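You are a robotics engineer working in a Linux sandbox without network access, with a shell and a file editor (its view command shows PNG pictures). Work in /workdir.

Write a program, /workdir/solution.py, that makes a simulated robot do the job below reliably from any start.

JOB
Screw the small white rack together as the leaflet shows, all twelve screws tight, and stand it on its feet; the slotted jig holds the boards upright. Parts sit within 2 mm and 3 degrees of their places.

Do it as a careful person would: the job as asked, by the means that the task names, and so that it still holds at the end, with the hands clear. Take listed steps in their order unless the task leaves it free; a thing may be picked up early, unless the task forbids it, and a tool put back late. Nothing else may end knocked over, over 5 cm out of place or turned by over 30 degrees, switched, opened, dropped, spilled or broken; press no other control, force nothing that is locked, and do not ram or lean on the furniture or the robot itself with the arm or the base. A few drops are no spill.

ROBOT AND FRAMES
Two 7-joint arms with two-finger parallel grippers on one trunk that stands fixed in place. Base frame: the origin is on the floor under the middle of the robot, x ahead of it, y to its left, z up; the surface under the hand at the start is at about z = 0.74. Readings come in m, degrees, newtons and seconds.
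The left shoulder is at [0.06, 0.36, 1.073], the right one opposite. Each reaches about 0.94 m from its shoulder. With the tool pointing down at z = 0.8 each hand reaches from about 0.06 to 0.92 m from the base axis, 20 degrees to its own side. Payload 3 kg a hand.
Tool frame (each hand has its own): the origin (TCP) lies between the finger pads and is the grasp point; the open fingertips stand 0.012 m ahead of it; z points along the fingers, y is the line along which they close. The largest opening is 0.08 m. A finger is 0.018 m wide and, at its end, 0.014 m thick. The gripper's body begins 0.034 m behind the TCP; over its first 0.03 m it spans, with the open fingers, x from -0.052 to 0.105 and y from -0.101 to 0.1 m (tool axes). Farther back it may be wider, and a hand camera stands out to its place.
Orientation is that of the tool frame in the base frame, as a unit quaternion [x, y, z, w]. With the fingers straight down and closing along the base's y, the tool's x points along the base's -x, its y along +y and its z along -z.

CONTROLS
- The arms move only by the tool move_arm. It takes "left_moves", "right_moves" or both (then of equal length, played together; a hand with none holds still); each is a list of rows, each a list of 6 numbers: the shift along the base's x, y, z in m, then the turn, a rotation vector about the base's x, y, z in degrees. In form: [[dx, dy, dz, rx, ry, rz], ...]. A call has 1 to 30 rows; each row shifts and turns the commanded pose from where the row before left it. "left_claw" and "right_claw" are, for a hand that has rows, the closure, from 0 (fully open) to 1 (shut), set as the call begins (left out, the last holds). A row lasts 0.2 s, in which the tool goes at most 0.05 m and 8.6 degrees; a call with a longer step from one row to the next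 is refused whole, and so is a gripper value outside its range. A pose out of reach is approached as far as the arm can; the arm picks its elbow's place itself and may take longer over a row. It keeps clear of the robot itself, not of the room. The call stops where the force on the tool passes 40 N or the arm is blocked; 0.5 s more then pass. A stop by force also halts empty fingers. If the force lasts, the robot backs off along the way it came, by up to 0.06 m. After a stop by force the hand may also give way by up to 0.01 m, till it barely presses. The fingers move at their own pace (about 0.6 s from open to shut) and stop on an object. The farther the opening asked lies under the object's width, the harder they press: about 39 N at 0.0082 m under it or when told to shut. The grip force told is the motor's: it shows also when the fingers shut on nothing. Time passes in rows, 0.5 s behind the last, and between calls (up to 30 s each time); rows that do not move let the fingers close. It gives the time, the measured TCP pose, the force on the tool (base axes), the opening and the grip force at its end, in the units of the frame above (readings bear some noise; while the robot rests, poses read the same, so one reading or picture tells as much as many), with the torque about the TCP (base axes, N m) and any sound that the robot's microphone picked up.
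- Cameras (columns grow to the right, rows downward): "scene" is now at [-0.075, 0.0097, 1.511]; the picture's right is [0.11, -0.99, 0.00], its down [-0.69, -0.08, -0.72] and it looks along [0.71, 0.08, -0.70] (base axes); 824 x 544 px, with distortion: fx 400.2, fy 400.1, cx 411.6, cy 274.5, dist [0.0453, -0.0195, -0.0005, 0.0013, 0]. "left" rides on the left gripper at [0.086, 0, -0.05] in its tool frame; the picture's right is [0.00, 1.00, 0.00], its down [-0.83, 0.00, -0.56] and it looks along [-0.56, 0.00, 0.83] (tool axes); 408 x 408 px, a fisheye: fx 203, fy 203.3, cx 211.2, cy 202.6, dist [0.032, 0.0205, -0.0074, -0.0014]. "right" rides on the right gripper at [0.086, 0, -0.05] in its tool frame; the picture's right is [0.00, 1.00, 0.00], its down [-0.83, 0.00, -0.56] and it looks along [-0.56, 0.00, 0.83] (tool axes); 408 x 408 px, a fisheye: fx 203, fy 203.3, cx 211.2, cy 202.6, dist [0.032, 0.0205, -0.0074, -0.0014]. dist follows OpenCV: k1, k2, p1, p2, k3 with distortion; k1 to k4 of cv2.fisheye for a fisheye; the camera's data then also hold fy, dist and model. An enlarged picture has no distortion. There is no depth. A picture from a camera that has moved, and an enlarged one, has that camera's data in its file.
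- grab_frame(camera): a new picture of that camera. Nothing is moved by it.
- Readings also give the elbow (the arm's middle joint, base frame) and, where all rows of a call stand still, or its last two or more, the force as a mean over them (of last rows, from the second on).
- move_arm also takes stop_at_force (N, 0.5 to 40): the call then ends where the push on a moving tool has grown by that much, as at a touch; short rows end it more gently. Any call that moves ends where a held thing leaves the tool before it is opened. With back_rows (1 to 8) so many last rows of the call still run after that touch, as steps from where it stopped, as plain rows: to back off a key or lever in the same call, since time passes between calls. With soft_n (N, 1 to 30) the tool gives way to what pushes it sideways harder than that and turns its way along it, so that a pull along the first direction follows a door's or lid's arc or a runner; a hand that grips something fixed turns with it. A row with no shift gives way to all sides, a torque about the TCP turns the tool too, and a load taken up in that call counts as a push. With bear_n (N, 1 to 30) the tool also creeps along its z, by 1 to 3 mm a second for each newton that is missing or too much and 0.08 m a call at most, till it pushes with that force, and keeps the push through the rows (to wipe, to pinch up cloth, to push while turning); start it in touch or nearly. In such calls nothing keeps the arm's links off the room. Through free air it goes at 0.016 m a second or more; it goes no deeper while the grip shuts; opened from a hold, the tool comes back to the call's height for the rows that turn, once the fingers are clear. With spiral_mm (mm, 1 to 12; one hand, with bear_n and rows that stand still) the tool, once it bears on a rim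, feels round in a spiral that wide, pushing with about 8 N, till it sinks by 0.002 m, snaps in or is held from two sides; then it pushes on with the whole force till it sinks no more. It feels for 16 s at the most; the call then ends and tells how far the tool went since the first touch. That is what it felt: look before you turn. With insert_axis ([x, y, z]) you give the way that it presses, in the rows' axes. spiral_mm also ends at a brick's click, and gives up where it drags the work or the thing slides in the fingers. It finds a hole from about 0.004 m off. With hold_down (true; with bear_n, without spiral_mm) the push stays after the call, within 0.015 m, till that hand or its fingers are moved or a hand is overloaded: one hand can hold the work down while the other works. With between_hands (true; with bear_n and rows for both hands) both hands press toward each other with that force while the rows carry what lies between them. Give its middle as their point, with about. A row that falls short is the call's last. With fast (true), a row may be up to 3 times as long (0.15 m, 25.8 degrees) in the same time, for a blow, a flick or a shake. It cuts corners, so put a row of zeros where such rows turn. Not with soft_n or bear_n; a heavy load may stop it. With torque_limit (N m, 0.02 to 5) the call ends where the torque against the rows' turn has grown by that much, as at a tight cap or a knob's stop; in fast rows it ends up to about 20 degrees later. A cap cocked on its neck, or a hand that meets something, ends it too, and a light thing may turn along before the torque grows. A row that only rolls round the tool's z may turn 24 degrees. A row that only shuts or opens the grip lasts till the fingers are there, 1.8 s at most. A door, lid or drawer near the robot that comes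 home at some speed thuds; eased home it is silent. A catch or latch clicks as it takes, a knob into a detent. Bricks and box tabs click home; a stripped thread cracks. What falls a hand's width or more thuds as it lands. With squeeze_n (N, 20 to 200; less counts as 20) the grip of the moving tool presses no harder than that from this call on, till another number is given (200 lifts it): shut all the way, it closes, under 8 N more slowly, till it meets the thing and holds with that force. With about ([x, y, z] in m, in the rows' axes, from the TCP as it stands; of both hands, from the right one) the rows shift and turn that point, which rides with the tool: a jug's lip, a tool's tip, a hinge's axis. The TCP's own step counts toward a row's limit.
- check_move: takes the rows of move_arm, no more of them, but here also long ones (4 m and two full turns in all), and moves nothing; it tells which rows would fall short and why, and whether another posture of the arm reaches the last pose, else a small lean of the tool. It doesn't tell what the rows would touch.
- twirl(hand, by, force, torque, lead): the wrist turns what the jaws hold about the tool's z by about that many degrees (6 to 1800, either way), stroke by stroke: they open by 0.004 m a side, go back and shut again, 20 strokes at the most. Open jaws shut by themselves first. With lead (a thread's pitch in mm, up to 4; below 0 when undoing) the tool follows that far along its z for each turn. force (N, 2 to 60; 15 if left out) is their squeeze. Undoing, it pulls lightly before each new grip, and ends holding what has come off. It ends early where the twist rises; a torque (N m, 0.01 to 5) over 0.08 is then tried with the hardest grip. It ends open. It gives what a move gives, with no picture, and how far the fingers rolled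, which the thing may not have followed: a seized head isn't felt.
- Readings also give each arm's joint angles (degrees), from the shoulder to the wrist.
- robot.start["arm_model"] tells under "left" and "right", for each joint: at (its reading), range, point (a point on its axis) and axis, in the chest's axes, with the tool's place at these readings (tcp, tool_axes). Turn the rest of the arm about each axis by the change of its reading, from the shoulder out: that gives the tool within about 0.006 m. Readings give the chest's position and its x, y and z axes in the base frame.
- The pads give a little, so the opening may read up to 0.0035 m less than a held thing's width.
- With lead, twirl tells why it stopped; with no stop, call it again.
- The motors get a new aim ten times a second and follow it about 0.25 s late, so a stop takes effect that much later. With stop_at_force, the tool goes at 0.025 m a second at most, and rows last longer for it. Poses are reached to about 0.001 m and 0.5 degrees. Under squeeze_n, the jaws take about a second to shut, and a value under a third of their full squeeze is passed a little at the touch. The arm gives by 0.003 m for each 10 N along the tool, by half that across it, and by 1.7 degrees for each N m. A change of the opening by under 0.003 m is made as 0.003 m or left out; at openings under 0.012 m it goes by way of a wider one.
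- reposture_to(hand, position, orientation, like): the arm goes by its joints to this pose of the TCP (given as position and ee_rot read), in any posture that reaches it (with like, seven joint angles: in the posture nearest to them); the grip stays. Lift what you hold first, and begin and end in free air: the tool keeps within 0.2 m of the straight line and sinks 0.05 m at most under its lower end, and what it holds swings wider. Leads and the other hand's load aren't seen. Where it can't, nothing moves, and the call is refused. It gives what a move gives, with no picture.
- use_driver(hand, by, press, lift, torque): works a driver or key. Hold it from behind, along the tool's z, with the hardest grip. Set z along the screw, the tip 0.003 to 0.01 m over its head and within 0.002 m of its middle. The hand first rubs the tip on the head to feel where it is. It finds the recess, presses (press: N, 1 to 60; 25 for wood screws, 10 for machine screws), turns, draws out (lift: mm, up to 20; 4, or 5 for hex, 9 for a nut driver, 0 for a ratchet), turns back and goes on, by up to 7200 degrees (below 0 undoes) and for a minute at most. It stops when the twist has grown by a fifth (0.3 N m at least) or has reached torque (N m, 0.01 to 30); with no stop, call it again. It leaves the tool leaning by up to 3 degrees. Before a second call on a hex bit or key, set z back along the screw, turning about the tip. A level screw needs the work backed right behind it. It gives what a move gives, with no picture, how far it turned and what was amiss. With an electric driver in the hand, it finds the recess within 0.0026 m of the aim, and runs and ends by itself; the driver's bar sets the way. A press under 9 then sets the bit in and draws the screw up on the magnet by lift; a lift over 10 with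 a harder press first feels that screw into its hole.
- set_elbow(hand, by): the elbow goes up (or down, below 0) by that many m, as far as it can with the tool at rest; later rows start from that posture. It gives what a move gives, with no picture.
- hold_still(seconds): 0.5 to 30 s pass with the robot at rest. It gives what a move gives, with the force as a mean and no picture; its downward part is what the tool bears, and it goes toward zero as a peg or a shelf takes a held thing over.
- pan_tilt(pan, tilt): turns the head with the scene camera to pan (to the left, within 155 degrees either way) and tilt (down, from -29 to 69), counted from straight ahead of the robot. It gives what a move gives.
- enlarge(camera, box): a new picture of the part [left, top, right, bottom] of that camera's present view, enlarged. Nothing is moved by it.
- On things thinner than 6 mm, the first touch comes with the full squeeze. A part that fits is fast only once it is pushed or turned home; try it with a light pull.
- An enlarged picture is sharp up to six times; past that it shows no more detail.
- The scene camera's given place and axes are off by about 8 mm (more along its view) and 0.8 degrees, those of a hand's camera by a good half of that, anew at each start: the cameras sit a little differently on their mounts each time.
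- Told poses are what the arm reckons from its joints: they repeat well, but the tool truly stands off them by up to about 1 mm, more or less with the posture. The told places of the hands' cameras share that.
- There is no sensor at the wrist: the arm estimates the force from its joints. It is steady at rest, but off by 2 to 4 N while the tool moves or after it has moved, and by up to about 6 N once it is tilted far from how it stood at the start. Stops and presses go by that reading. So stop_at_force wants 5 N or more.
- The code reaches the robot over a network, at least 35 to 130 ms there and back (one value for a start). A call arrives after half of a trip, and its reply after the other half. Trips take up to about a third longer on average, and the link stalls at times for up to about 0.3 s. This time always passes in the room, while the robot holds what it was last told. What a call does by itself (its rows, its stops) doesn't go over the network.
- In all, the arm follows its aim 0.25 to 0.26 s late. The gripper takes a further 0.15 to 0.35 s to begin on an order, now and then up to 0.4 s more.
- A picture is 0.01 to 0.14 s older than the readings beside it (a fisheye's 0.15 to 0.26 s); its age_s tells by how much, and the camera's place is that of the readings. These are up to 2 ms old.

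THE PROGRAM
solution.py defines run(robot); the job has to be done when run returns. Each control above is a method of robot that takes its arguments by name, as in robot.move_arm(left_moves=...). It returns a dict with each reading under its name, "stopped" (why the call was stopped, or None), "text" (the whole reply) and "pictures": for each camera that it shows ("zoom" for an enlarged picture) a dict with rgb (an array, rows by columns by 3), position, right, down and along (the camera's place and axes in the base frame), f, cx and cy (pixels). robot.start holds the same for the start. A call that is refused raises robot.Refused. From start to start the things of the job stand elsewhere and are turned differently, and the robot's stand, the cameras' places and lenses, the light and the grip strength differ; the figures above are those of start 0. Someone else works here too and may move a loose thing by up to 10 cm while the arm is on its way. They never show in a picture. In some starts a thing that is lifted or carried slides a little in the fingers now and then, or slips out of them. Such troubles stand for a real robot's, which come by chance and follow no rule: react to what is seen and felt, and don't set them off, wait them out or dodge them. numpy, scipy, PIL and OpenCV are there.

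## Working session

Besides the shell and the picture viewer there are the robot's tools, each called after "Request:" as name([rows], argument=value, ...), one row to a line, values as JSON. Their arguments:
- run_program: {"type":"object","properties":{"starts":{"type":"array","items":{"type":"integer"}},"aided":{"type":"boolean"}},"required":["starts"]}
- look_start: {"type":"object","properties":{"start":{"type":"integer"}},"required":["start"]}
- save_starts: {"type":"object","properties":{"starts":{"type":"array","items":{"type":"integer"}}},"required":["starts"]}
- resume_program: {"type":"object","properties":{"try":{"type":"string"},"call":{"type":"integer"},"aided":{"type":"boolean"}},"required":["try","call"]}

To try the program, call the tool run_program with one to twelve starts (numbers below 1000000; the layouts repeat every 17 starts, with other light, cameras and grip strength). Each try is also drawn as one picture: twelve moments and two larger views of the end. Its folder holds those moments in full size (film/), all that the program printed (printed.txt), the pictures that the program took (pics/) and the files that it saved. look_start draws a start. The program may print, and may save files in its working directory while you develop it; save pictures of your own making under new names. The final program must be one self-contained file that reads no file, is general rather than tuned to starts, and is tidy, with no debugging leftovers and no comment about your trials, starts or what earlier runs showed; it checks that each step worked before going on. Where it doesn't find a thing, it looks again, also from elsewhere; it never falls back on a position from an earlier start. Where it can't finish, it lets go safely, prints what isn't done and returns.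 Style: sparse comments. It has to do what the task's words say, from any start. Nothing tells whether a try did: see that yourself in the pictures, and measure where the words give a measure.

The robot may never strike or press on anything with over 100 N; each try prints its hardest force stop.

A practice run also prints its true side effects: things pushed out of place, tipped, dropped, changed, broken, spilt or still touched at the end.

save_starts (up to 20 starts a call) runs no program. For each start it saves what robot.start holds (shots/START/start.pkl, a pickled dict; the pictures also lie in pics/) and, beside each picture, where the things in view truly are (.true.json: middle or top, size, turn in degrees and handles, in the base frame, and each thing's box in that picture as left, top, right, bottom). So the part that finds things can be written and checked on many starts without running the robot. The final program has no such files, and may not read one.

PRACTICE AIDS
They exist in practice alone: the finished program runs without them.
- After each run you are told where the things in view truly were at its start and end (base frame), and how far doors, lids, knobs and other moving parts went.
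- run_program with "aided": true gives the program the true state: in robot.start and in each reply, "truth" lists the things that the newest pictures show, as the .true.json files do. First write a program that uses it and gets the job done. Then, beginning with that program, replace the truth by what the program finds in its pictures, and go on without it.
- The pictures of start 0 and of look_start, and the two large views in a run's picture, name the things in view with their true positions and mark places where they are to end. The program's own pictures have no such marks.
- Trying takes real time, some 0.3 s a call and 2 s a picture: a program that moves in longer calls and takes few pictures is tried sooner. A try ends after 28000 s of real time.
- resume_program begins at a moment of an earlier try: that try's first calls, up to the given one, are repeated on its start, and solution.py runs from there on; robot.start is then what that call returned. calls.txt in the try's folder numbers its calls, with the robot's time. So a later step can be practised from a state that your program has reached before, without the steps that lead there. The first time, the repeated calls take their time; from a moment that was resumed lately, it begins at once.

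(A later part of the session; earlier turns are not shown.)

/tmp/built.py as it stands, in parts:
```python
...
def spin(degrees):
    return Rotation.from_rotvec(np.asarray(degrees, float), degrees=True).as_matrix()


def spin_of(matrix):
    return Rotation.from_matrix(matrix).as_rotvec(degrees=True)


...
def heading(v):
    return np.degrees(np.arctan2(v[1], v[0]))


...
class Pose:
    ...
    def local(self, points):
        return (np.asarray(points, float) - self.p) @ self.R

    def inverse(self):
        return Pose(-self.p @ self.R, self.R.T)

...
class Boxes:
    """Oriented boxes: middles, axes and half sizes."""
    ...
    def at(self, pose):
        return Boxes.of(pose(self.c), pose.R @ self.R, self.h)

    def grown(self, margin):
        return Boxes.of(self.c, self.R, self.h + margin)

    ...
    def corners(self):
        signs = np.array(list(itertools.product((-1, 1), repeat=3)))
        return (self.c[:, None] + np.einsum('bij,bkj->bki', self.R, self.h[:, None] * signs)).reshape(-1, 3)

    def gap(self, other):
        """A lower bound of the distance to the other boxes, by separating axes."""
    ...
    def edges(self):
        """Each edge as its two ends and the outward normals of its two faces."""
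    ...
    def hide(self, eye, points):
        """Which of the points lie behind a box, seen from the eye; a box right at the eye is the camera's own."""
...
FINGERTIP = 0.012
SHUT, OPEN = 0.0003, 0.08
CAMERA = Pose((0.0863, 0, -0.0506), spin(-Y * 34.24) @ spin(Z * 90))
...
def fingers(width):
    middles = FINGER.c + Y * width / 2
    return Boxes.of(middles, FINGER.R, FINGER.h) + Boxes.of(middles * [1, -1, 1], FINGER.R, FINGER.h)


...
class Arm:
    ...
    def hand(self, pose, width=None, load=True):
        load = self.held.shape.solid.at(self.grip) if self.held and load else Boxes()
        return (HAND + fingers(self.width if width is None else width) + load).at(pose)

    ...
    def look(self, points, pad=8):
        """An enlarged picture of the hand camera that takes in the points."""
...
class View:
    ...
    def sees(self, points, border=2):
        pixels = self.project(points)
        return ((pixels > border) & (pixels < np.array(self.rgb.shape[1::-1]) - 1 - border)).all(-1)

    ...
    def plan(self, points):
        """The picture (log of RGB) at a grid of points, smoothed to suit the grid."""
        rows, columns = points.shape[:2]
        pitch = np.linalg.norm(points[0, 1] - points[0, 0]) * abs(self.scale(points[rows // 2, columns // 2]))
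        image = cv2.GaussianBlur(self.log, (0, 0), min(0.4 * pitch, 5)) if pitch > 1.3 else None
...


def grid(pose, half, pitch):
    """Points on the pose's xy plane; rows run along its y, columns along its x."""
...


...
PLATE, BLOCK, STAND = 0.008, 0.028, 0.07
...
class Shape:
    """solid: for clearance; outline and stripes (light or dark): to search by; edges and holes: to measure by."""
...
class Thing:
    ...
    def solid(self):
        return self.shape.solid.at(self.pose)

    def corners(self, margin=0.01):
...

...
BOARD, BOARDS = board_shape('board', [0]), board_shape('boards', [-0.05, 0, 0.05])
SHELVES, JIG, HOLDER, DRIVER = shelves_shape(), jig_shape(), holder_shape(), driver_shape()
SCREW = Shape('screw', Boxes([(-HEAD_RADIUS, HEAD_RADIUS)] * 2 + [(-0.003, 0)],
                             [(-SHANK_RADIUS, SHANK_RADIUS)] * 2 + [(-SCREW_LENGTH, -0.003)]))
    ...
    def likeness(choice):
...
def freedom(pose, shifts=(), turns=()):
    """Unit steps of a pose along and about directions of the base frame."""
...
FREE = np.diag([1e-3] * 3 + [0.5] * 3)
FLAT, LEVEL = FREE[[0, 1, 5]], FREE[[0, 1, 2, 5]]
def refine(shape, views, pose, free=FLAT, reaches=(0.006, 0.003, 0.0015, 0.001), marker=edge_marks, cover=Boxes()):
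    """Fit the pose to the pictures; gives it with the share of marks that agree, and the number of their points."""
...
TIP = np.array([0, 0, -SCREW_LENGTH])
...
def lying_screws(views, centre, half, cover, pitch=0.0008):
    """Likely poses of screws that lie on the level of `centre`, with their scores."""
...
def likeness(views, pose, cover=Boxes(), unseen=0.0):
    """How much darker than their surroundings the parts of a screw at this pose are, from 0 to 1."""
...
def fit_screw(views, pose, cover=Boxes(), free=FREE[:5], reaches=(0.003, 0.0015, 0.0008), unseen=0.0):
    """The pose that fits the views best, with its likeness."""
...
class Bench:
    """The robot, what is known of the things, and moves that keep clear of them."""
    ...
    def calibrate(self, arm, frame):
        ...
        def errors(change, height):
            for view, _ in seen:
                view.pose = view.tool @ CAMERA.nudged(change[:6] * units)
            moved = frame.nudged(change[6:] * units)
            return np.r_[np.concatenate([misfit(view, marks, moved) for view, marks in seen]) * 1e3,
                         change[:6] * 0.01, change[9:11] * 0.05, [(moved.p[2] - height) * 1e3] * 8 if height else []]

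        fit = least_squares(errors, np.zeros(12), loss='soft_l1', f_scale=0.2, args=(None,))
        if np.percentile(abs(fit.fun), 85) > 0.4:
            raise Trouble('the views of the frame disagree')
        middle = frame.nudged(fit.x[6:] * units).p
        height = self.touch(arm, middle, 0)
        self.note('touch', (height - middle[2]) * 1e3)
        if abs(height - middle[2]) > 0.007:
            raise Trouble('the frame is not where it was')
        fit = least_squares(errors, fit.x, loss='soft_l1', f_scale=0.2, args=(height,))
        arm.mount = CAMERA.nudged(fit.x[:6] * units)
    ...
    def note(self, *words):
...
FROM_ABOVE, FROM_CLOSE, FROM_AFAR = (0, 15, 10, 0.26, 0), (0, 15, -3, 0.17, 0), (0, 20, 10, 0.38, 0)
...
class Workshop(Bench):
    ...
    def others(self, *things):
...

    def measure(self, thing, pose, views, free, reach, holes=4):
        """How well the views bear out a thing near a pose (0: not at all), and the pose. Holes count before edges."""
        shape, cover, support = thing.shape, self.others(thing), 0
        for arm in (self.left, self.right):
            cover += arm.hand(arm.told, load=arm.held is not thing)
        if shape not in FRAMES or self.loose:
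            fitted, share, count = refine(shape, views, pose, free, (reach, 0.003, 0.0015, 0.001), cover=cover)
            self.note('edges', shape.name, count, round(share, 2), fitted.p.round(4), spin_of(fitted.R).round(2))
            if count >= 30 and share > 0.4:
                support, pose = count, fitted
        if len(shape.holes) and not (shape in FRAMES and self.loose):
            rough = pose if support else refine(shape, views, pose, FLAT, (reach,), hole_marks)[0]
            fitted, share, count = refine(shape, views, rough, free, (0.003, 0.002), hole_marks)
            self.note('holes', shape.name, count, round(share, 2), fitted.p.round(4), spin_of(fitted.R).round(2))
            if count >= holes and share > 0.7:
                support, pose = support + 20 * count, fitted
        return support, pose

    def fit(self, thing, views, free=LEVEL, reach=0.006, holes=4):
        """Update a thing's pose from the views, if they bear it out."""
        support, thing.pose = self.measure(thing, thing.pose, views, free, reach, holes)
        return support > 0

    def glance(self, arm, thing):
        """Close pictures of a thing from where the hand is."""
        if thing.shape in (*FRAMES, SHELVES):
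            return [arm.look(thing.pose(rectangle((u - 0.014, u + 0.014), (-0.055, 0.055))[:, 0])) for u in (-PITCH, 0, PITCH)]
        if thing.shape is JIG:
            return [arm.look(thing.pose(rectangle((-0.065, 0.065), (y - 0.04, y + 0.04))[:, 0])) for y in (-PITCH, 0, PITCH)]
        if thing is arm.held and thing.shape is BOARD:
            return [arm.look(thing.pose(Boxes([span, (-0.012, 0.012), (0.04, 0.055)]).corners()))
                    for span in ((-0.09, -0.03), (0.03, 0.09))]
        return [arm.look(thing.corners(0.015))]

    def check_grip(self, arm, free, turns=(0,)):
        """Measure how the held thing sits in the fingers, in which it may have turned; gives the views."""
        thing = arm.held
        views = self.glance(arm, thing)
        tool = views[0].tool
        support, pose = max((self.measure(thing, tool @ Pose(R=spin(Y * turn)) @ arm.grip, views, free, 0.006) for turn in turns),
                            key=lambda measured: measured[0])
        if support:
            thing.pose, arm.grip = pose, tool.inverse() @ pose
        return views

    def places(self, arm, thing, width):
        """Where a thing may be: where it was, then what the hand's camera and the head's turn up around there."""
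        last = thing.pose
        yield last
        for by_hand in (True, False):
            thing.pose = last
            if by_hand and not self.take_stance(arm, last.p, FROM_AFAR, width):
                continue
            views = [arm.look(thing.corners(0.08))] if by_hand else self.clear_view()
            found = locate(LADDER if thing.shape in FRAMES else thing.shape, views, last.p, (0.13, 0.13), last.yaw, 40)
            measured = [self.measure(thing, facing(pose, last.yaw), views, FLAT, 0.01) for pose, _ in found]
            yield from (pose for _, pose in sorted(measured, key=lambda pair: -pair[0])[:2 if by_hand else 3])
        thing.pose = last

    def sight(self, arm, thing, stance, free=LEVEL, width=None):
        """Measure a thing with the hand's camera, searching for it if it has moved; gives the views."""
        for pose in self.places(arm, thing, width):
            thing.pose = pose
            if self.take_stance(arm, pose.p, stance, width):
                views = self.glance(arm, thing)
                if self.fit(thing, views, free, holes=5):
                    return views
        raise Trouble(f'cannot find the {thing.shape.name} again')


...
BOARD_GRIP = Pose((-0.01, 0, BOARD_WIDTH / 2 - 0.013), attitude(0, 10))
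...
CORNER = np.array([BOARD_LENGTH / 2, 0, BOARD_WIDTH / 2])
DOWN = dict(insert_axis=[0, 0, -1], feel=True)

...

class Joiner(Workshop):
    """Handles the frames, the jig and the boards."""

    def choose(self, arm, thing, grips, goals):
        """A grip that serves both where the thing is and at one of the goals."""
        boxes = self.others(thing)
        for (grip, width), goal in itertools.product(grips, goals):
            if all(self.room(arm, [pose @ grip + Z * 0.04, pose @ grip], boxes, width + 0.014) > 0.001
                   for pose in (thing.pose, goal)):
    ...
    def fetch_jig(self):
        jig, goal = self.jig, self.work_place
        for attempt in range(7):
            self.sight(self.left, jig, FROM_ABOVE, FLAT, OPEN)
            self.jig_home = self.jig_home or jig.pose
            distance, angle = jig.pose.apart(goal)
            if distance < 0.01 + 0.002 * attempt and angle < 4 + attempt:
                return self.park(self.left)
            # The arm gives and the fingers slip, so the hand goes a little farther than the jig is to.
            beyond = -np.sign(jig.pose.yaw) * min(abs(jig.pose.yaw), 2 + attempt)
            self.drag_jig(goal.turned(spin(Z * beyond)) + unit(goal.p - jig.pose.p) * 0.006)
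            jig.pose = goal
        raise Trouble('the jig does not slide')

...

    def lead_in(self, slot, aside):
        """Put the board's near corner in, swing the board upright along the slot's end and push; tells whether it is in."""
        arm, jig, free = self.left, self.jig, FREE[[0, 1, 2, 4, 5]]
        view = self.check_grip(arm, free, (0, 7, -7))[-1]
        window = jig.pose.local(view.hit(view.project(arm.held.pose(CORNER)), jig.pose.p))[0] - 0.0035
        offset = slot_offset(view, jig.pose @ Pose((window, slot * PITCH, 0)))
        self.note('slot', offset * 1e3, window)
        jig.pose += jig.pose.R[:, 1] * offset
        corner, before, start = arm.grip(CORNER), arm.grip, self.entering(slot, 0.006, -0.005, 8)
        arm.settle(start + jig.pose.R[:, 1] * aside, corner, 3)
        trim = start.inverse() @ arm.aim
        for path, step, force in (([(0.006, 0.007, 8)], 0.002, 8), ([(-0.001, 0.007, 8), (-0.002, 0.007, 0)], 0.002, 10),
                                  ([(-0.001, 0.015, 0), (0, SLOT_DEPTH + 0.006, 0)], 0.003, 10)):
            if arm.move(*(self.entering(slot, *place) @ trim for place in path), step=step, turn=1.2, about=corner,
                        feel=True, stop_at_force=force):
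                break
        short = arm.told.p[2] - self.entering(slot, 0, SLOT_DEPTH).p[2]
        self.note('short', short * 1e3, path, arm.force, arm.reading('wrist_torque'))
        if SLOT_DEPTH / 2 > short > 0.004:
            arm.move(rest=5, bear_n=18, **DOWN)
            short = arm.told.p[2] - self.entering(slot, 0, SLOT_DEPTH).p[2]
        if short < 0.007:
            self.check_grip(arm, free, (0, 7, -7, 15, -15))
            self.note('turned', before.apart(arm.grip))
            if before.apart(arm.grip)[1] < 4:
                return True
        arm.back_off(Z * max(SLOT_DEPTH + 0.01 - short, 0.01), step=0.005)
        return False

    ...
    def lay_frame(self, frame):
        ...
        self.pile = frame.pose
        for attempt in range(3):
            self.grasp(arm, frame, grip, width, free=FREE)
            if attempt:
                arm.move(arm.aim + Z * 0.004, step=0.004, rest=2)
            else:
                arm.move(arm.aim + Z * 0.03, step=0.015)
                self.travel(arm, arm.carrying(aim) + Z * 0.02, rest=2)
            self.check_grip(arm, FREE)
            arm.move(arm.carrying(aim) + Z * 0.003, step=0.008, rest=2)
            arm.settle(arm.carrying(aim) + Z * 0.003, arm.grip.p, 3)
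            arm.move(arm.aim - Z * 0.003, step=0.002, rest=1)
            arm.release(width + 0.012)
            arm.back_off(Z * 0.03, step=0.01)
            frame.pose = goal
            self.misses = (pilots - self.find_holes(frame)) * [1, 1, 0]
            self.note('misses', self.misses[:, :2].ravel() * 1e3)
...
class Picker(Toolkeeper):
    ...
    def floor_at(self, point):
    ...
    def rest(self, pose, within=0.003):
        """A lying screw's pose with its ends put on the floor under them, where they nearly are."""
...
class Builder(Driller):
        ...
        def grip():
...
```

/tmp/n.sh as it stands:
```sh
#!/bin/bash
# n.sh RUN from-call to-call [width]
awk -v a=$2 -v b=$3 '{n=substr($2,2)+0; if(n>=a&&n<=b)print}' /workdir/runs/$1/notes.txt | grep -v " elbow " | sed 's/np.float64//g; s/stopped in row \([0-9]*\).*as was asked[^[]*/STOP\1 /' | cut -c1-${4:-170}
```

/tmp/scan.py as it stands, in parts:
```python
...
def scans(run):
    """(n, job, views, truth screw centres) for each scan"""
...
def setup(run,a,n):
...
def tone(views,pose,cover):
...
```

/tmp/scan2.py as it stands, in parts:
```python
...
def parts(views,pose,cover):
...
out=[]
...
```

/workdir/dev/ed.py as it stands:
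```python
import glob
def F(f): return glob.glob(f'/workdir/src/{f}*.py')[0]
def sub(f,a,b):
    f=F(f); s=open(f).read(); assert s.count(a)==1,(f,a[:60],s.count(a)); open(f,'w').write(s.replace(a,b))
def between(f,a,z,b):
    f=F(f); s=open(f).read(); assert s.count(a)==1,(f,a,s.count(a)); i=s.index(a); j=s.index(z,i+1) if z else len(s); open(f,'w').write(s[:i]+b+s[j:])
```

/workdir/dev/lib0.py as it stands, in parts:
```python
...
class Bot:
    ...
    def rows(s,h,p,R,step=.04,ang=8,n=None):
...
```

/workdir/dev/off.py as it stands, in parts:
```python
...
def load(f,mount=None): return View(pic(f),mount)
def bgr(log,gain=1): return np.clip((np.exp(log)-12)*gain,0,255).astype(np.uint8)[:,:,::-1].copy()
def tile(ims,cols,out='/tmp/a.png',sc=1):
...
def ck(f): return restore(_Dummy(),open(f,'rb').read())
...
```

```bash
cd /workdir; python - <<'E'
exec(open('/workdir/dev/ed.py').read())
sub('b_','SHUT, OPEN = 0.0003, 0.08','SHUT, OPEN = 0.0015, 0.08')
sub('f_',"np.percentile(abs(fit.fun), 85) > 0.4","np.percentile(abs(fit.fun), 85) > 0.9")
# jig
sub('g_','''    def measure(self, thing, pose, views, free, reach, holes=4):''','''    def measure(self, thing, pose, views, free, reach, holes=4, least=0.4):''')
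sub('g_','count >= 30 and share > 0.4:','count >= 30 and share > least:')
sub('g_','''self.measure(thing, thing.pose, views, free, reach, holes)''','''self.measure(thing, thing.pose, views, free, reach, holes, 0.66 if thing.shape is JIG else 0.4)''')
sub('g_','''        if thing is arm.held and thing.shape is BOARD:
            return [arm.look(thing.pose(Boxes([span, (-0.012, 0.012), (0.04, 0.055)]).corners()))
                    for span in ((-0.09, -0.03), (0.03, 0.09))]
''','')
between('g_','    def check_grip(','    def places(','''    def check_grip(self, arm):
        """Measure how the held thing sits in the fingers."""
        thing = arm.held
        views = self.glance(arm, thing)
        thing.pose = views[0].tool @ arm.grip
        self.fit(thing, views, FREE)
        arm.grip = views[0].tool.inverse() @ thing.pose

''')
sub('g_','''    def places(self, arm, thing, width):''','''    def places(self, arm, thing, width, moved):''')
sub('g_','''        yield last
''','''        if not moved:
            yield last
''')
sub('g_','def sight(self, arm, thing, stance, free=LEVEL, width=None):','def sight(self, arm, thing, stance, free=LEVEL, width=None, moved=False):')
sub('g_','self.places(arm, thing, width):','self.places(arm, thing, width, moved):')
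sub('h_p','self.check_grip(arm, FREE)','self.check_grip(arm)')
sub('h_p','''            self.sight(self.left, jig, FROM_ABOVE, FLAT, OPEN)
''','''            self.sight(self.left, jig, FROM_ABOVE, FLAT, OPEN, moved=self.jig_home is not None)
''')
# board in hand
sub('h_p','''DOWN = dict(''','''BOARD_SIDES = Shape('board', BOARD.solid, edges=BOARD.edges[BOARD.edges[:, :2, 0].max(1) > 0])
DOWN = dict(''')
sub('h_p','''class Joiner(Workshop):''','''def board_slide(view, board, pitch=0.0002):
    """How far along a held board its bare upper end shows from its expected place; 0 where that is unclear."""
    tones = view.plan(grid(board @ Pose(CORNER * [-1, 0, 1]), (0.02, 0.004), pitch)).mean(0)
    steps = np.convolve(tones[:, 0] - tones[:, 2], np.repeat([-0.1, 0.1], 10), 'valid')[:-20]
    end = steps.argmax()
    return (end + 9.5) * pitch - 0.02 if steps[end] > 0.12 and np.ptp(tones[end + 15:].mean(1)) < 0.3 else 0.0


class Joiner(Workshop):''')
sub('h_p','''    def lead_in(self, slot, aside):
        """Put the board's near corner in, swing the board upright along the slot's end and push; tells whether it is in."""
        arm, jig, free = self.left, self.jig, FREE[[0, 1, 2, 4, 5]]
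        view = self.check_grip(arm, free, (0, 7, -7))[-1]
''','''    def check_board(self, turns):
        """Measure how the board sits in the fingers, in which it may have turned; gives the view of its lower end."""
        arm, board = self.left, self.left.held
        views = [arm.look(board.pose(Boxes([span, (-0.012, 0.012), (0.04, 0.055)]).corners()))
                 for span in ((-0.09, -0.03), (0.03, 0.09))]
        tool = views[0].tool
        cover = self.others(board) + arm.hand(tool, load=False)
        free = np.vstack([FREE[[1, 2, 5]], np.r_[np.cross(arm.grip.inverse().p, Y) * np.radians(0.5), Y * 0.5]])
        pose, *_ = max((refine(BOARD_SIDES, views, tool @ Pose(R=spin(Y * turn)) @ arm.grip, free, cover=cover)
                        for turn in turns), key=lambda fit: fit[2])
        pose, share, _ = refine(BOARD_SIDES, views, pose @ Pose(X * board_slide(views[0], pose)), free, cover=cover)
        self.note('board in hand', round(share, 2), (tool @ arm.grip).local(pose.p) * 1e3, spin_of((tool @ arm.grip).R.T @ pose.R))
        if share > 0.4:
            board.pose, arm.grip = pose, tool.inverse() @ pose
        return views[1]

    def lead_in(self, slot, aside):
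        """Put the board's near corner in, swing the board upright along the slot's end and push; tells whether it is in."""
        arm, jig = self.left, self.jig
        view = self.check_board((0, 7, -7))
''')
sub('h_p','self.check_grip(arm, free, (0, 7, -7, 15, -15))','self.check_board((0, 7, -7, 15, -15))')
E
cat > /tmp/b7.py <<'E'
exec(open('/workdir/dev/off.py').read())
cases=pickle.load(open('/tmp/bcases.pkl','rb'))
Bench.note=lambda *a:None
j=ck('/workdir/runs/050_start57/ck_6.pkl'); j.things=[]; arm=j.left; R=[]
for run,n,files,mount,pr,t,things in cases:
    V=[load(f,Pose(**mount)) for f in files]; c=np.array(t['centre']); j.state['left_grip_width']=0.012; row=[]
    for dx,turn in ((0,0),(0,6),(0,-10)):
        it=iter(V); arm.look=lambda *a:next(it)
        arm.held=Thing(BOARD,Pose()); arm.grip=Pose(R=spin(Y*turn))@BOARD_GRIP.inverse()@Pose(X*dx)
        j.check_board((0,7,-7)); p=V[0].tool@arm.grip
        row.append(np.r_[p.local(c)*1e3,spin_of((V[0].tool@BOARD_GRIP.inverse()).R.T@p.R)[1]])
    R.append(row)
    if abs(np.array(row)).max()>2.9: print(run,n,np.round(row,1).tolist())
R=np.array(R); print(np.percentile(abs(R),[50,90,100],axis=0).round(1))
E
python /tmp/b7.py
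```

```text
59 466 [[-0.1, -0.9, 2.3, 0.2], [-0.2, -0.9, 2.3, 0.2], [-6.2, -0.5, -1.3, -5.3]]
63 399 [[-0.7, 0.8, -0.4, 0.7], [-0.7, 0.9, -0.3, 0.7], [-4.2, 0.4, -2.1, -1.8]]
63 435 [[-0.8, 1.6, -0.1, 0.5], [-0.7, 1.6, -0.1, 0.5], [-7.8, 1.0, -2.9, -4.0]]
63 474 [[-1.5, 1.2, 0.1, 0.9], [-1.5, 1.2, 0.1, 0.9], [-8.1, 0.0, -2.4, -3.8]]
[[[0.8 1.  0.7 0.3]
  [0.8 1.  0.7 0.3]
  [0.9 0.9 1.  0.3]]

 [[1.6 1.9 2.2 0.7]
  [1.6 1.9 2.2 0.7]
  [2.4 1.8 2.2 0.9]]

 [[2.2 2.2 2.6 1.9]
  [1.8 2.3 2.6 1.7]
  [8.1 2.6 2.9 5.3]]]
```

```bash
cat /tmp/bash_jobs.1000/0a802de6e9bd/stdout | cut -c1-100 | head -30; cd /workdir; python - <<'E'
import pickle,numpy as np
np.set_printoptions(precision=2,suppress=True,linewidth=190)
O=pickle.load(open('/tmp/scans.pkl','rb'))
R=[o for o in O if o[2]=='REAL']; P=[o for o in O if o[2]=='phan']
print(len(R),np.histogram([o[3] for o in R],np.arange(.5,1.03,.05))[0]); print(len(P),np.histogram([o[3] for o in P],np.arange(.5,1.03,.05))[0])
def show(o): print(o[0],o[1],o[2],round(o[3],2),np.round(o[4]*1e3).astype(int),round(o[5]),'low',round(o[6]*1e3,1),'tone',round(o[7][0]-o[7][2],2),round(o[7][1],2),o[8],''.join(str(min(9,int(v*10))) if c else '.' for v,c in zip(o[9],o[10])),int(o[10].max()))
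for o in sorted(R,key=lambda o:o[3])[:16]: show(o)
for o in sorted(P,key=lambda o:-o[3])[:24]: show(o)
print('tone real',np.percentile([o[7][0]-o[7][2] for o in R],[0,5,50,95,100]),np.percentile([o[7][1] for o in R],[0,5,50,95,100]))
E
```

```text
53 376 MISSED [0.098 0.112 0.004]
53 1218 MISSED [0.095 0.109 0.004]
57 120 MISSED [-0.154 -0.1    0.004]
58 121 MISSED [-0.148  0.115  0.005]
58 272 MISSED [-0.135 -0.117  0.004]
58 272 MISSED [-0.148  0.115  0.004]
58 1087 MISSED [-0.095 -0.096  0.004]
58 1087 MISSED [-0.148  0.116  0.004]
58 1254 MISSED [-0.094 -0.097  0.004]
59 123 MISSED [-0.145 -0.108  0.004]
59 258 MISSED [-0.174  0.038  0.004]
59 736 MISSED [-0.097 -0.106  0.004]
59 850 MISSED [-0.174  0.038  0.004]
60 260 MISSED [-0.139 -0.105  0.004]
65 248 MISSED [-0.128 -0.118  0.004]
338 [  2   0   5   3   2   5   1  14  20 286]
176 [45 49 30 23 24  1  2  1  0  1]
59 123 REAL 0.5 [-176   49   -1] -76 low -2.7 tone -1.39 0.15 1 ..99.999.9 1
58 272 REAL 0.5 [ -96 -104    6] -28 low 1.0 tone -1.0 0.44 5 6429095915 5
59 850 REAL 0.6 [-90 -98   2] -127 low 0.2 tone -1.25 0.26 2 5997599740 4
55 596 REAL 0.61 [-154  -91   11] -78 low 1.5 tone -1.46 0.18 1 ...9..90.9 1
52 114 REAL 0.65 [-26 101  11] 132 low -0.9 tone -1.2 0.35 6 1699189969 6
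63 239 REAL 0.65 [-126  -98    7] -50 low 5.4 tone -1.08 0.29 3 0879096699 3
57 120 REAL 0.65 [-51 113   0] -41 low -1.3 tone -1.54 0.38 4 .9977999.9 7
59 359 REAL 0.66 [-102 -115    0] 57 low -1.3 tone -1.22 0.3 3 7996299093 5
52 350 REAL 0.68 [  1 -90  12] -99 low 1.0 tone -1.3 0.27 4 .999399994 6
59 258 REAL 0.7 [-90 -97   6] -125 low -0.5 tone -1.68 0.17 2 0999899990 5
53 575 REAL 0.7 [ -84 -107    6] 29 low 0.9 tone -1.64 0.34 1 1599589099 2
53 115 REAL 0.75 [24 55 13] -84 low -1.7 tone -1.44 0.58 7 6999199877 8
57 166 REAL 0.77 [-99 104   1] 175 low -0.3 tone -1.27 0.35 4 0999599979 4
57 120 REAL 0.77 [36 26 12] 113 low -0.4 tone -1.34 0.55 8 0999499999 8
52 114 REAL 0.78 [ 1  6 13] -50 low 2.9 tone -1.36 0.35 11 .989599999 11
55 596 REAL 0.79 [-148 -118    7] 102 low 1.2 tone -1.26 0.16 1 9999..9999 2
58 1354 phan 1.0 [-153  110    7] 168 low 2.3 tone -1.54 0.37 3 9999999999 3
52 114 phan 0.85 [ 42 -70  10] 98 low 1.7 tone -1.13 0.49 7 9999195999 7
64 190 phan 0.85 [238  34   6] -173 low 5.1 tone -1.09 0.63 2 9999799929 3
64 190 phan 0.81 [201  95   4] -92 low 2.8 tone -0.56 0.47 1 9999.99996 1
58 1087 phan 0.78 [-33 -92  13] 0 low 2.5 tone -1.49 0.66 2 9999.99849 2
59 850 phan 0.75 [202  98   3] -123 low 1.2 tone -0.44 0.42 1 6999.99969 2
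53 1218 phan 0.75 [-102  -93    9] 178 low 6.7 tone -1.85 0.67 2 .999999929 2
60 124 phan 0.75 [-42 115   0] -65 low -1.0 tone -1.57 0.3 4 4996499978 6
64 190 phan 0.74 [-103  -93   11] 179 low 5.8 tone -1.89 0.62 2 .999999919 2
55 248 phan 0.74 [160  56   8] 60 low 1.5 tone -0.66 0.47 2 7999.96697 3
52 213 phan 0.74 [ 41 -73  16] 98 low 1.0 tone -1.39 0.56 7 6999195959 8
53 1281 phan 0.74 [-105  -92   10] 179 low 6.1 tone -1.96 0.64 1 .999999919 1
52 1267 phan 0.74 [ 95 -85  20] 174 low 3.6 tone -1.45 0.65 3 2999699929 3
59 850 phan 0.73 [-102 -113    1] 47 low -0.3 tone -1.69 0.29 2 8999099259 4
59 736 phan 0.73 [-102 -113    2] 56 low -0.2 tone -1.35 0.27 2 8999299059 4
57 120 phan 0.72 [-103  -91   11] 180 low 6.0 tone -1.62 0.63 1 .999999909 1
51 262 phan 0.72 [-69 -70  37] 119 low -1.8 tone -0.95 0.21 5 6309992998 5
58 1087 phan 0.72 [ 64 -82  16] -1 low 5.3 tone -1.42 0.66 2 9998.99993 2
55 119 phan 0.72 [-148  -90   10] -6 low 5.9 tone -1.47 0.62 1 5999219996 2
59 850 phan 0.72 [-131  -92    7] -6 low 5.0 tone -1.76 0.56 1 9999.99864 2
59 736 phan 0.72 [-34 -91   8] -2 low 1.5 tone -1.36 0.58 2 9999.99909 2
59 736 phan 0.71 [-106  -91    3] -177 low -1.7 tone -1.44 0.51 1 .9999999.9 1
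65 248 phan 0.71 [-103  -92    7] 180 low 5.5 tone -2.01 0.62 2 .999999909 2
63 118 phan 0.71 [-102  -91    4] 180 low 0.4 tone -1.71 0.45 1 .999999909 1
tone real [-2.2  -1.64 -1.39 -1.15 -0.78] [0.06 0.17 0.39 0.62 0.72]
```

```bash
cd /workdir; cat > /tmp/scan3.py <<'E'
import sys
sys.argv=sys.argv[:1]
exec(open('/tmp/scan.py').read())
ims=[]
for r,want,c in (('53',376,[0.098,0.112,0.004]),('53',1218,[0.095,0.109,0.004]),('58',1087,[-0.095,-0.096,0.004]),('59',736,[-0.097,-0.106,0.004]),('60',260,[-0.139,-0.105,0.004])):
    run='/workdir/runs/050_start'+r
    for n,a,_ in scans(run):
        if n!=want: continue
        j,views,T=setup(run,a,n); p=j.holder.pose(c); cover=j.others(*j.screws); k=0
        for v in views:
            if v.sees(p,8) and k<5:
                im=bgr(v.plan(grid(Pose(p),0.035,0.0003)),1.6); cv2.putText(im,f'{r} {n} hid{int(cover.hide(v.pose.p,p[None])[0])} {j.holder.pose.local(v.pose.p)[:2].round(2)}',(2,12),0,0.4,(0,255,0)); ims.append(im); k+=1
        ims+=[np.zeros((10,10,3),np.uint8)]*(5-k)
tile(ims,5)
E
python /tmp/scan3.py
```

```text
(no output)
```

View /tmp/a.png

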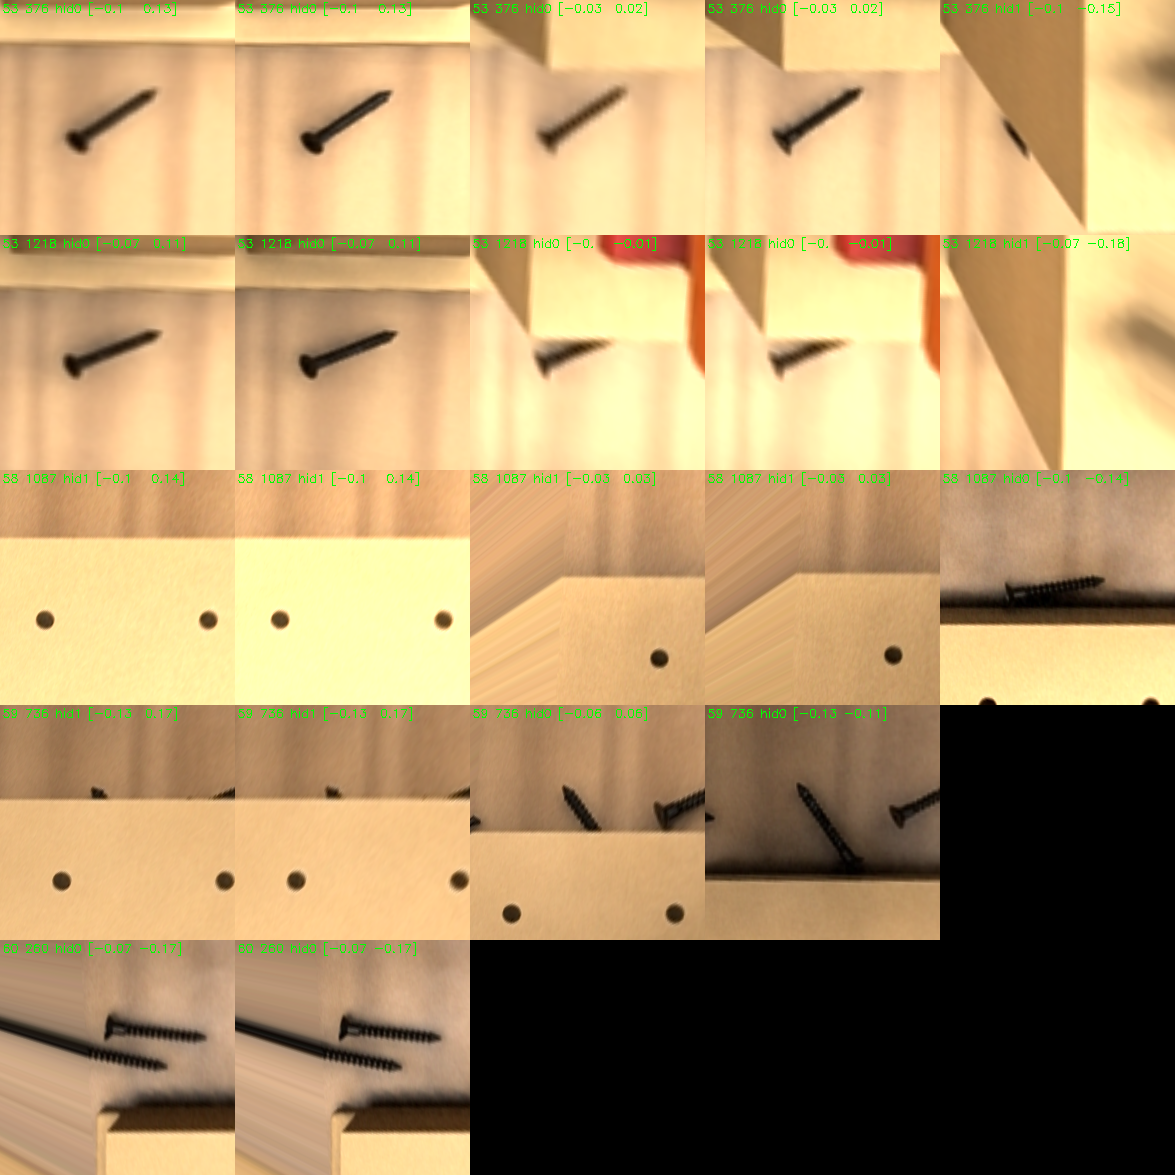

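```bash
cd /workdir; cat > /tmp/scan4.py <<'E'
import sys
sys.argv=sys.argv[:1]
exec(open('/tmp/scan.py').read())
for r,want,c in (('53',376,[0.098,0.112,0.004]),('53',1218,[0.095,0.109,0.004]),('58',1087,[-0.095,-0.096,0.004]),('59',736,[-0.097,-0.106,0.004])):
    run='/workdir/runs/050_start'+r
    for n,a,_ in scans(run):
        if n!=want: continue
        j,views,T=setup(run,a,n); H=j.holder.pose; p=H(c); cover=j.others(*j.screws).grown([0.0012,0.0012,-0.001]); print(r,n,len(views))
        for g,s in lying_screws(views,np.r_[p[:2],H.p[2]],0.025,cover):
            print(' guess',H.local(g.p)*1e3,round(heading(-g.R[:,2])),round(s,2),round(likeness([v for v in views if v.sees(g(TIP/2))],g,cover),2))
            for reaches in ((0.003,),(0.003,0.0015,0.0008)):
                f,sc=fit_screw(views,g,cover,reaches=reaches); print('    fit',H.local(f.p)*1e3,H.local(f(TIP))*1e3,round(sc,2))
            f,sc=fit_screw(views,j.rest(g),cover,freedom(g,(X,Y),[Z])); print('    flat',H.local(f.p)*1e3,H.local(f(TIP))*1e3,round(sc,2))
E
python /tmp/scan4.py
```

```text
53 376 24
 guess [109.2254 105.6446   3.7   ] 150 0.41 0.79
    fit [109.7718 105.9851  -2.3258] [ 84.4202 120.3827   4.7455] 0.43
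    fit [109.8788 105.5264  -3.0101] [ 84.8576 120.619    3.7832] 0.43
    flat [107.7504 105.0472   5.1096] [ 82.9121 121.7389   3.002 ] 0.77
 guess [ 85.1714 119.149    3.7   ] -30 0.49 1.0
    fit [ 86.1348 119.1036   4.7499] [111.7036 104.4337  -0.8206] 0.84
    fit [ 86.3766 119.1929   4.5123] [111.6895 104.6004  -2.2933] 0.69
    flat [ 85.6572 119.3835   5.0896] [111.0417 103.5345   2.9837] 1.0
53 1218 12
 guess [106.1224 103.2475   3.7   ] 158 0.41 0.74
    fit [107.9665 104.7976  -2.7329] [ 79.9969 113.8047   3.3144] 0.43
    fit [108.1375 103.7834  -3.7075] [ 80.7294 114.4228   2.2588] 0.29
    flat [104.104  103.6497   4.895 ] [ 76.487  115.1765   2.7897] 0.72
 guess [ 81.4669 113.9854   3.7   ] -23 0.5 0.97
    fit [ 81.5792 112.7061   4.9157] [109.5482 103.6042  -0.991 ] 0.96
    fit [ 82.4849 112.7277   5.226 ] [108.4379 105.5266  -7.987 ] 0.45
    flat [ 81.0328 112.5522   4.8407] [109.3898 102.99     2.7325] 1.0
58 1087 12
 guess [-82.2061 -98.4325   3.7   ] 165 0.31 0.38
    fit [-84.4684 -96.9028  -0.8025] [-111.8962  -89.7778  -10.6487] 0.0
    fit [-84.4684 -96.9028  -0.8025] [-111.8962  -89.7778  -10.6487] 0.0
    flat [-83.932  -97.4844   4.9344] [-113.4746  -92.7113    2.8243] 0.4
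 guess [-104.5939  -93.5756    3.7   ] 7 0.4 0.57
    fit [-103.5187  -96.4753   26.5863] [-74.0858 -92.9779  21.9523] 0.0
    fit [-102.9607  -96.6647   25.0168] [-74.8603 -91.9549  15.626 ] 0.0
    flat [-103.9992  -93.2042    4.8532] [-74.5346 -89.3748   0.7094] 0.57
 guess [-90.1939 -93.6122   3.7   ] 173 0.4 0.56
    fit [ -92.4634 -102.7573   36.4578] [-118.4562  -92.1597   25.8716] 0.0
    fit [ -93.3316 -101.5482   36.2476] [-118.346   -92.5474   22.3457] 0.0
    flat [-90.5957 -94.3336   4.8663] [-119.6967  -88.3345    0.7253] 0.67
 guess [-118.1898  -91.9411    3.7   ] 0 0.35 0.57
    fit [-117.1909  -90.7677   12.5435] [-88.9312 -97.8135   5.35  ] 0.46
    fit [-116.355   -91.9052   21.8052] [-88.8999 -99.1458  12.1208] 0.0
    flat [-117.15    -88.8808    4.9084] [-88.5383 -97.6429   2.7651] 0.45
 guess [-109.3898  -91.9634    3.7   ] 0 0.39 0.74
    fit [-110.0119  -93.8529    5.116 ] [-80.3067 -97.7067   6.7744] 0.86
    fit [-110.1434  -94.0112    9.8519] [-80.6292 -98.5652   6.9934] 0.83
    flat [-109.7678  -92.824     4.867 ] [-80.4318 -98.7311   2.7448] 0.71
 guess [-101.3898  -91.9837    3.7   ] -180 0.4 0.52
    fit [-101.1714  -90.8862    3.2268] [-131.155   -90.8565    2.2363] 0.14
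    fit [-101.1646  -90.7488    3.3034] [-131.1586  -90.7722    2.7036] 0.14
    flat [-101.2074  -91.2301    4.8727] [-131.1279  -90.6582    2.7673] 0.44
 guess [-94.9898 -92.       3.7   ] -180 0.4 0.71
    fit [-94.0642 -94.5368  15.236 ] [-123.9582  -92.2894   14.0975] 0.79
    fit [-93.7909 -89.7385  -7.5467] [-123.6375  -88.7159  -10.3983] 0.0
    flat [-96.202  -95.9311   4.9134] [-125.2746  -88.8425    2.7836] 0.28
 guess [-76.5899 -92.0468   3.7   ] 0 0.37 0.43
    fit [-76.8702 -91.2799   4.9762] [-46.8722 -90.9332   4.9804] 0.59
    fit [-76.6822 -89.9838   5.8087] [-46.7429 -91.453    7.0252] 0.3
    flat [-76.3558 -89.5208   4.8848] [-46.4733 -91.1335   2.7783] 0.18
59 736 12
 guess [-104.2117 -116.3919    3.7   ] 53 0.36 0.62
    fit [-103.2613 -116.3642   -0.0889] [-87.9572 -92.7465  10.3029] 0.54
    fit [-103.2743 -116.4169   -1.5341] [-88.3969 -93.3483  10.5698] 0.43
    flat [-102.6209 -113.6317    5.8064] [-84.7352 -89.6386   3.7011] 0.69
 guess [-101.0063 -111.5955    3.7   ] 53 0.36 0.57
    fit [-100.9026 -112.2901    1.644 ] [-84.468  -88.5304   9.7297] 0.51
    fit [-101.6844 -112.8697    1.9366] [-85.9748 -89.8546  13.0502] 0.72
    flat [-100.852  -111.2485    5.689 ] [-82.8993 -87.7292   0.7345] 0.43
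 guess [ -74.6009 -106.8251    3.7   ] -30 0.46 0.96
    fit [ -74.9635 -107.4174    4.9688] [ -48.4307 -121.1383    2.1851] 1.0
    fit [ -75.0259 -107.5069    5.0259] [ -48.4799 -121.173     2.102 ] 1.0
    flat [ -75.0801 -106.9717    5.7034] [ -48.4736 -120.6704    3.5971] 1.0
 guess [-122.5847  -92.3713    3.7   ] 0 0.39 0.52
    fit [-122.9231  -91.2521    2.9025] [-93.3393 -92.1256  -2.0006] 0.32
    fit [-123.7273  -90.0056    3.4323] [-94.2463 -93.0165  -1.2372] 0.43
    flat [-123.887   -90.1542    5.675 ] [-94.0954 -92.9852   3.5659] 0.57
 guess [-114.5847  -92.3802    3.7   ] 0 0.39 0.58
    fit [-114.6435  -91.3563   10.3654] [-84.8264 -93.1996   7.6194] 0.64
    fit [-114.7232  -92.399    13.7027] [-84.9662 -92.9119   9.9268] 0.68
    flat [-114.0701  -91.8565    5.7286] [-84.1628 -92.9147   3.6228] 0.67
 guess [-103.3847  -92.3928    3.7   ] -180 0.4 0.64
    fit [-103.7458  -89.6264    4.1868] [-133.3313  -93.3446    0.8892] 0.56
    fit [-103.5113  -89.9242   15.9523] [-133.2369  -92.7359   13.0391] 0.0
    flat [-103.5193  -89.3543    5.7175] [-133.2638  -92.6414    3.6068] 0.57
 guess [-88.1847 -92.4099   3.7   ] 0 0.43 0.58
    fit [-87.5746 -91.5707   1.7874] [-58.0529 -91.1196  -3.5294] 0.18
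    fit [-86.4191 -91.693    1.9398] [-56.8969 -91.2497  -3.3748] 0.16
    flat [-88.4495 -91.8292   5.7056] [-58.5257 -91.4638   3.6003] 0.61
 guess [-72.9847 -92.427    3.7   ] 0 0.39 0.44
    fit [-72.0348 -91.3833   1.662 ] [-42.3373 -91.1941  -2.5834] 0.1
    fit [-72.0353 -91.3319   1.6649] [-42.3386 -91.3294  -2.5905] 0.11
    flat [-73.3035 -91.8094   5.7041] [-43.3858 -91.1049   3.5985] 0.53
```

```bash
cd /workdir; python - <<'E'
s=open('/tmp/scan2.py').read()
a=s.index("out=[]\nfor run")
s=s[:a]+'''out=[]
import os
half_=int(os.environ['H'])
for run in sorted(glob.glob('/workdir/runs/050_*'))[half_::2]:
  S=list(scans(run))
  for n,a,_ in S[:1]+S[1::2][:5]:
    try: j,views,T=setup(run,a,n)
    except Exception as e: print(run,n,e); continue
    t0=time.process_time()
    holder=j.holder.pose; cover=j.others(*j.screws).grown([0.0012,0.0012,-0.001])
    areas=[(holder.p+Z*h,half) for h,half in ((0,(0.24,0.24)),(PLATE,(0.15,0.1)),(BLOCK,(0.15,0.1)))]
    G=[pose for area in areas for pose,_ in lying_screws(views,*area,cover)]; rows=[]; t1=time.process_time()
    for g in G:
        near=[v for v in views if v.sees(g(TIP/2))]; first=likeness(near,g,cover); row=[]
        if first<0.3: continue
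        g2=j.rest(g)
        for f in (fit_screw(views,g2,cover,freedom(g2,(X,Y),[Z])),fit_screw(views,g,cover)):
            pose,score=f
            row.append(dict(score=score,head=holder.local(pose.p),tip=holder.local(pose(TIP)),d=np.linalg.norm(T-pose(TIP/2),axis=1).min() if len(T) else 1,
                ups=[end[2]-j.floor_at(end) for end in (pose.p,pose(TIP))],gap=SCREW.solid.at(pose).gap(j.holder.solid),parts=parts(views,pose,cover),tone=tone(views,pose,cover),first=first))
        rows.append(row)
    out.append((run[-2:],n,holder.local(T),rows)); print(run[-2:],n,len(G),len(rows),round(t1-t0,1),round(time.process_time()-t1,1),flush=True)
pickle.dump(out,open(f'/tmp/scans{half_}.pkl','wb'))
'''
open('/tmp/scan5.py','w').write(s)
E
export OMP_NUM_THREADS=1 OPENBLAS_NUM_THREADS=1; (H=0 python /tmp/scan5.py > /tmp/s0.log 2>&1 &) ; (H=1 python /tmp/scan5.py > /tmp/s1.log 2>&1 &); sleep 2; sed -n '858,870p' runs/050_start52/calls.txt | cut -c1-260; /tmp/n.sh 050_start52 850 880 200; grep -n -i "force" runs/050_start65/calls.txt | grep -i "stopped" | grep -v "as was asked" | cut -c1-330 | head -5; /tmp/n.sh 050_start65 0 2000 200 | grep -i "trying"
```

```text
858 1233.4 s enlarge
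859 1233.5 s enlarge
860 1237.1 s move_arm
861 1237.2 s enlarge
862 1237.2 s enlarge
863 1237.3 s enlarge
864 1238.4 s move_arm
865 1239.8 s move_arm
866 1240.9 s set_elbow
867 1245.2 s move_arm
868 1245.3 s enlarge
869 1245.3 s enlarge
870 1245.4 s enlarge
1228.4 #851 edges boards 192 0.83 [0.6122 0.0199 0.9242] [ -0.    -0.   -90.06]
1228.4 #851 holes boards 6 1.0 [0.6123 0.02   0.9242] [ -0.   -0.  -90.1]
1228.4 #851 holes at [ 0.2118  0.0918 -0.098  -0.3175  0.3623  0.1174 -0.1792 -0.0098  0.0786 -0.0494 -0.1634 -0.1947]
1230.5 #855 aim ((1.0), 5) [ 0.2226 -0.2762  0.    ] 0.035387568728992846
1233.2 #859 holes second frame 6 1.0 [0.7157 0.2577 0.7724] [ 0.   -0.02 -4.07]
1237.1 #863 holes second frame 6 1.0 [0.7157 0.2583 0.7724] [-0.06 -0.06 -4.15]
1239.8 #865 stopped in row 3 (left hand): the arm was blocked (forearm on something outside); the commanded pose is now the measured one; trying again
1245.2 #870 edges boards 197 0.83 [0.6122 0.0198 0.9242] [ -0.    -0.   -90.02]
1245.2 #870 holes boards 6 1.0 [0.6124 0.0198 0.9242] [ -0.    -0.   -90.05]
1245.2 #870 holes at [ 0.2252  0.0515 -0.098  -0.3754  0.2934  0.1132  0.0117 -0.0473 -0.0534 -0.0654 -0.3589 -0.1515]
1247.3 #874 aim ((1.0), 5) [0.158  0.2198 0.    ] 0.04205845577556033
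1250.1 #878 holes second frame 6 1.0 [0.7159 0.2576 0.7725] [ 0.22 -0.05 -3.98]
 445.8 #326 the board does not go into its slot; trying again
 787.8 #590 the screw has rolled; trying again
1258.2 #920 the screw is not where it was; trying again
```

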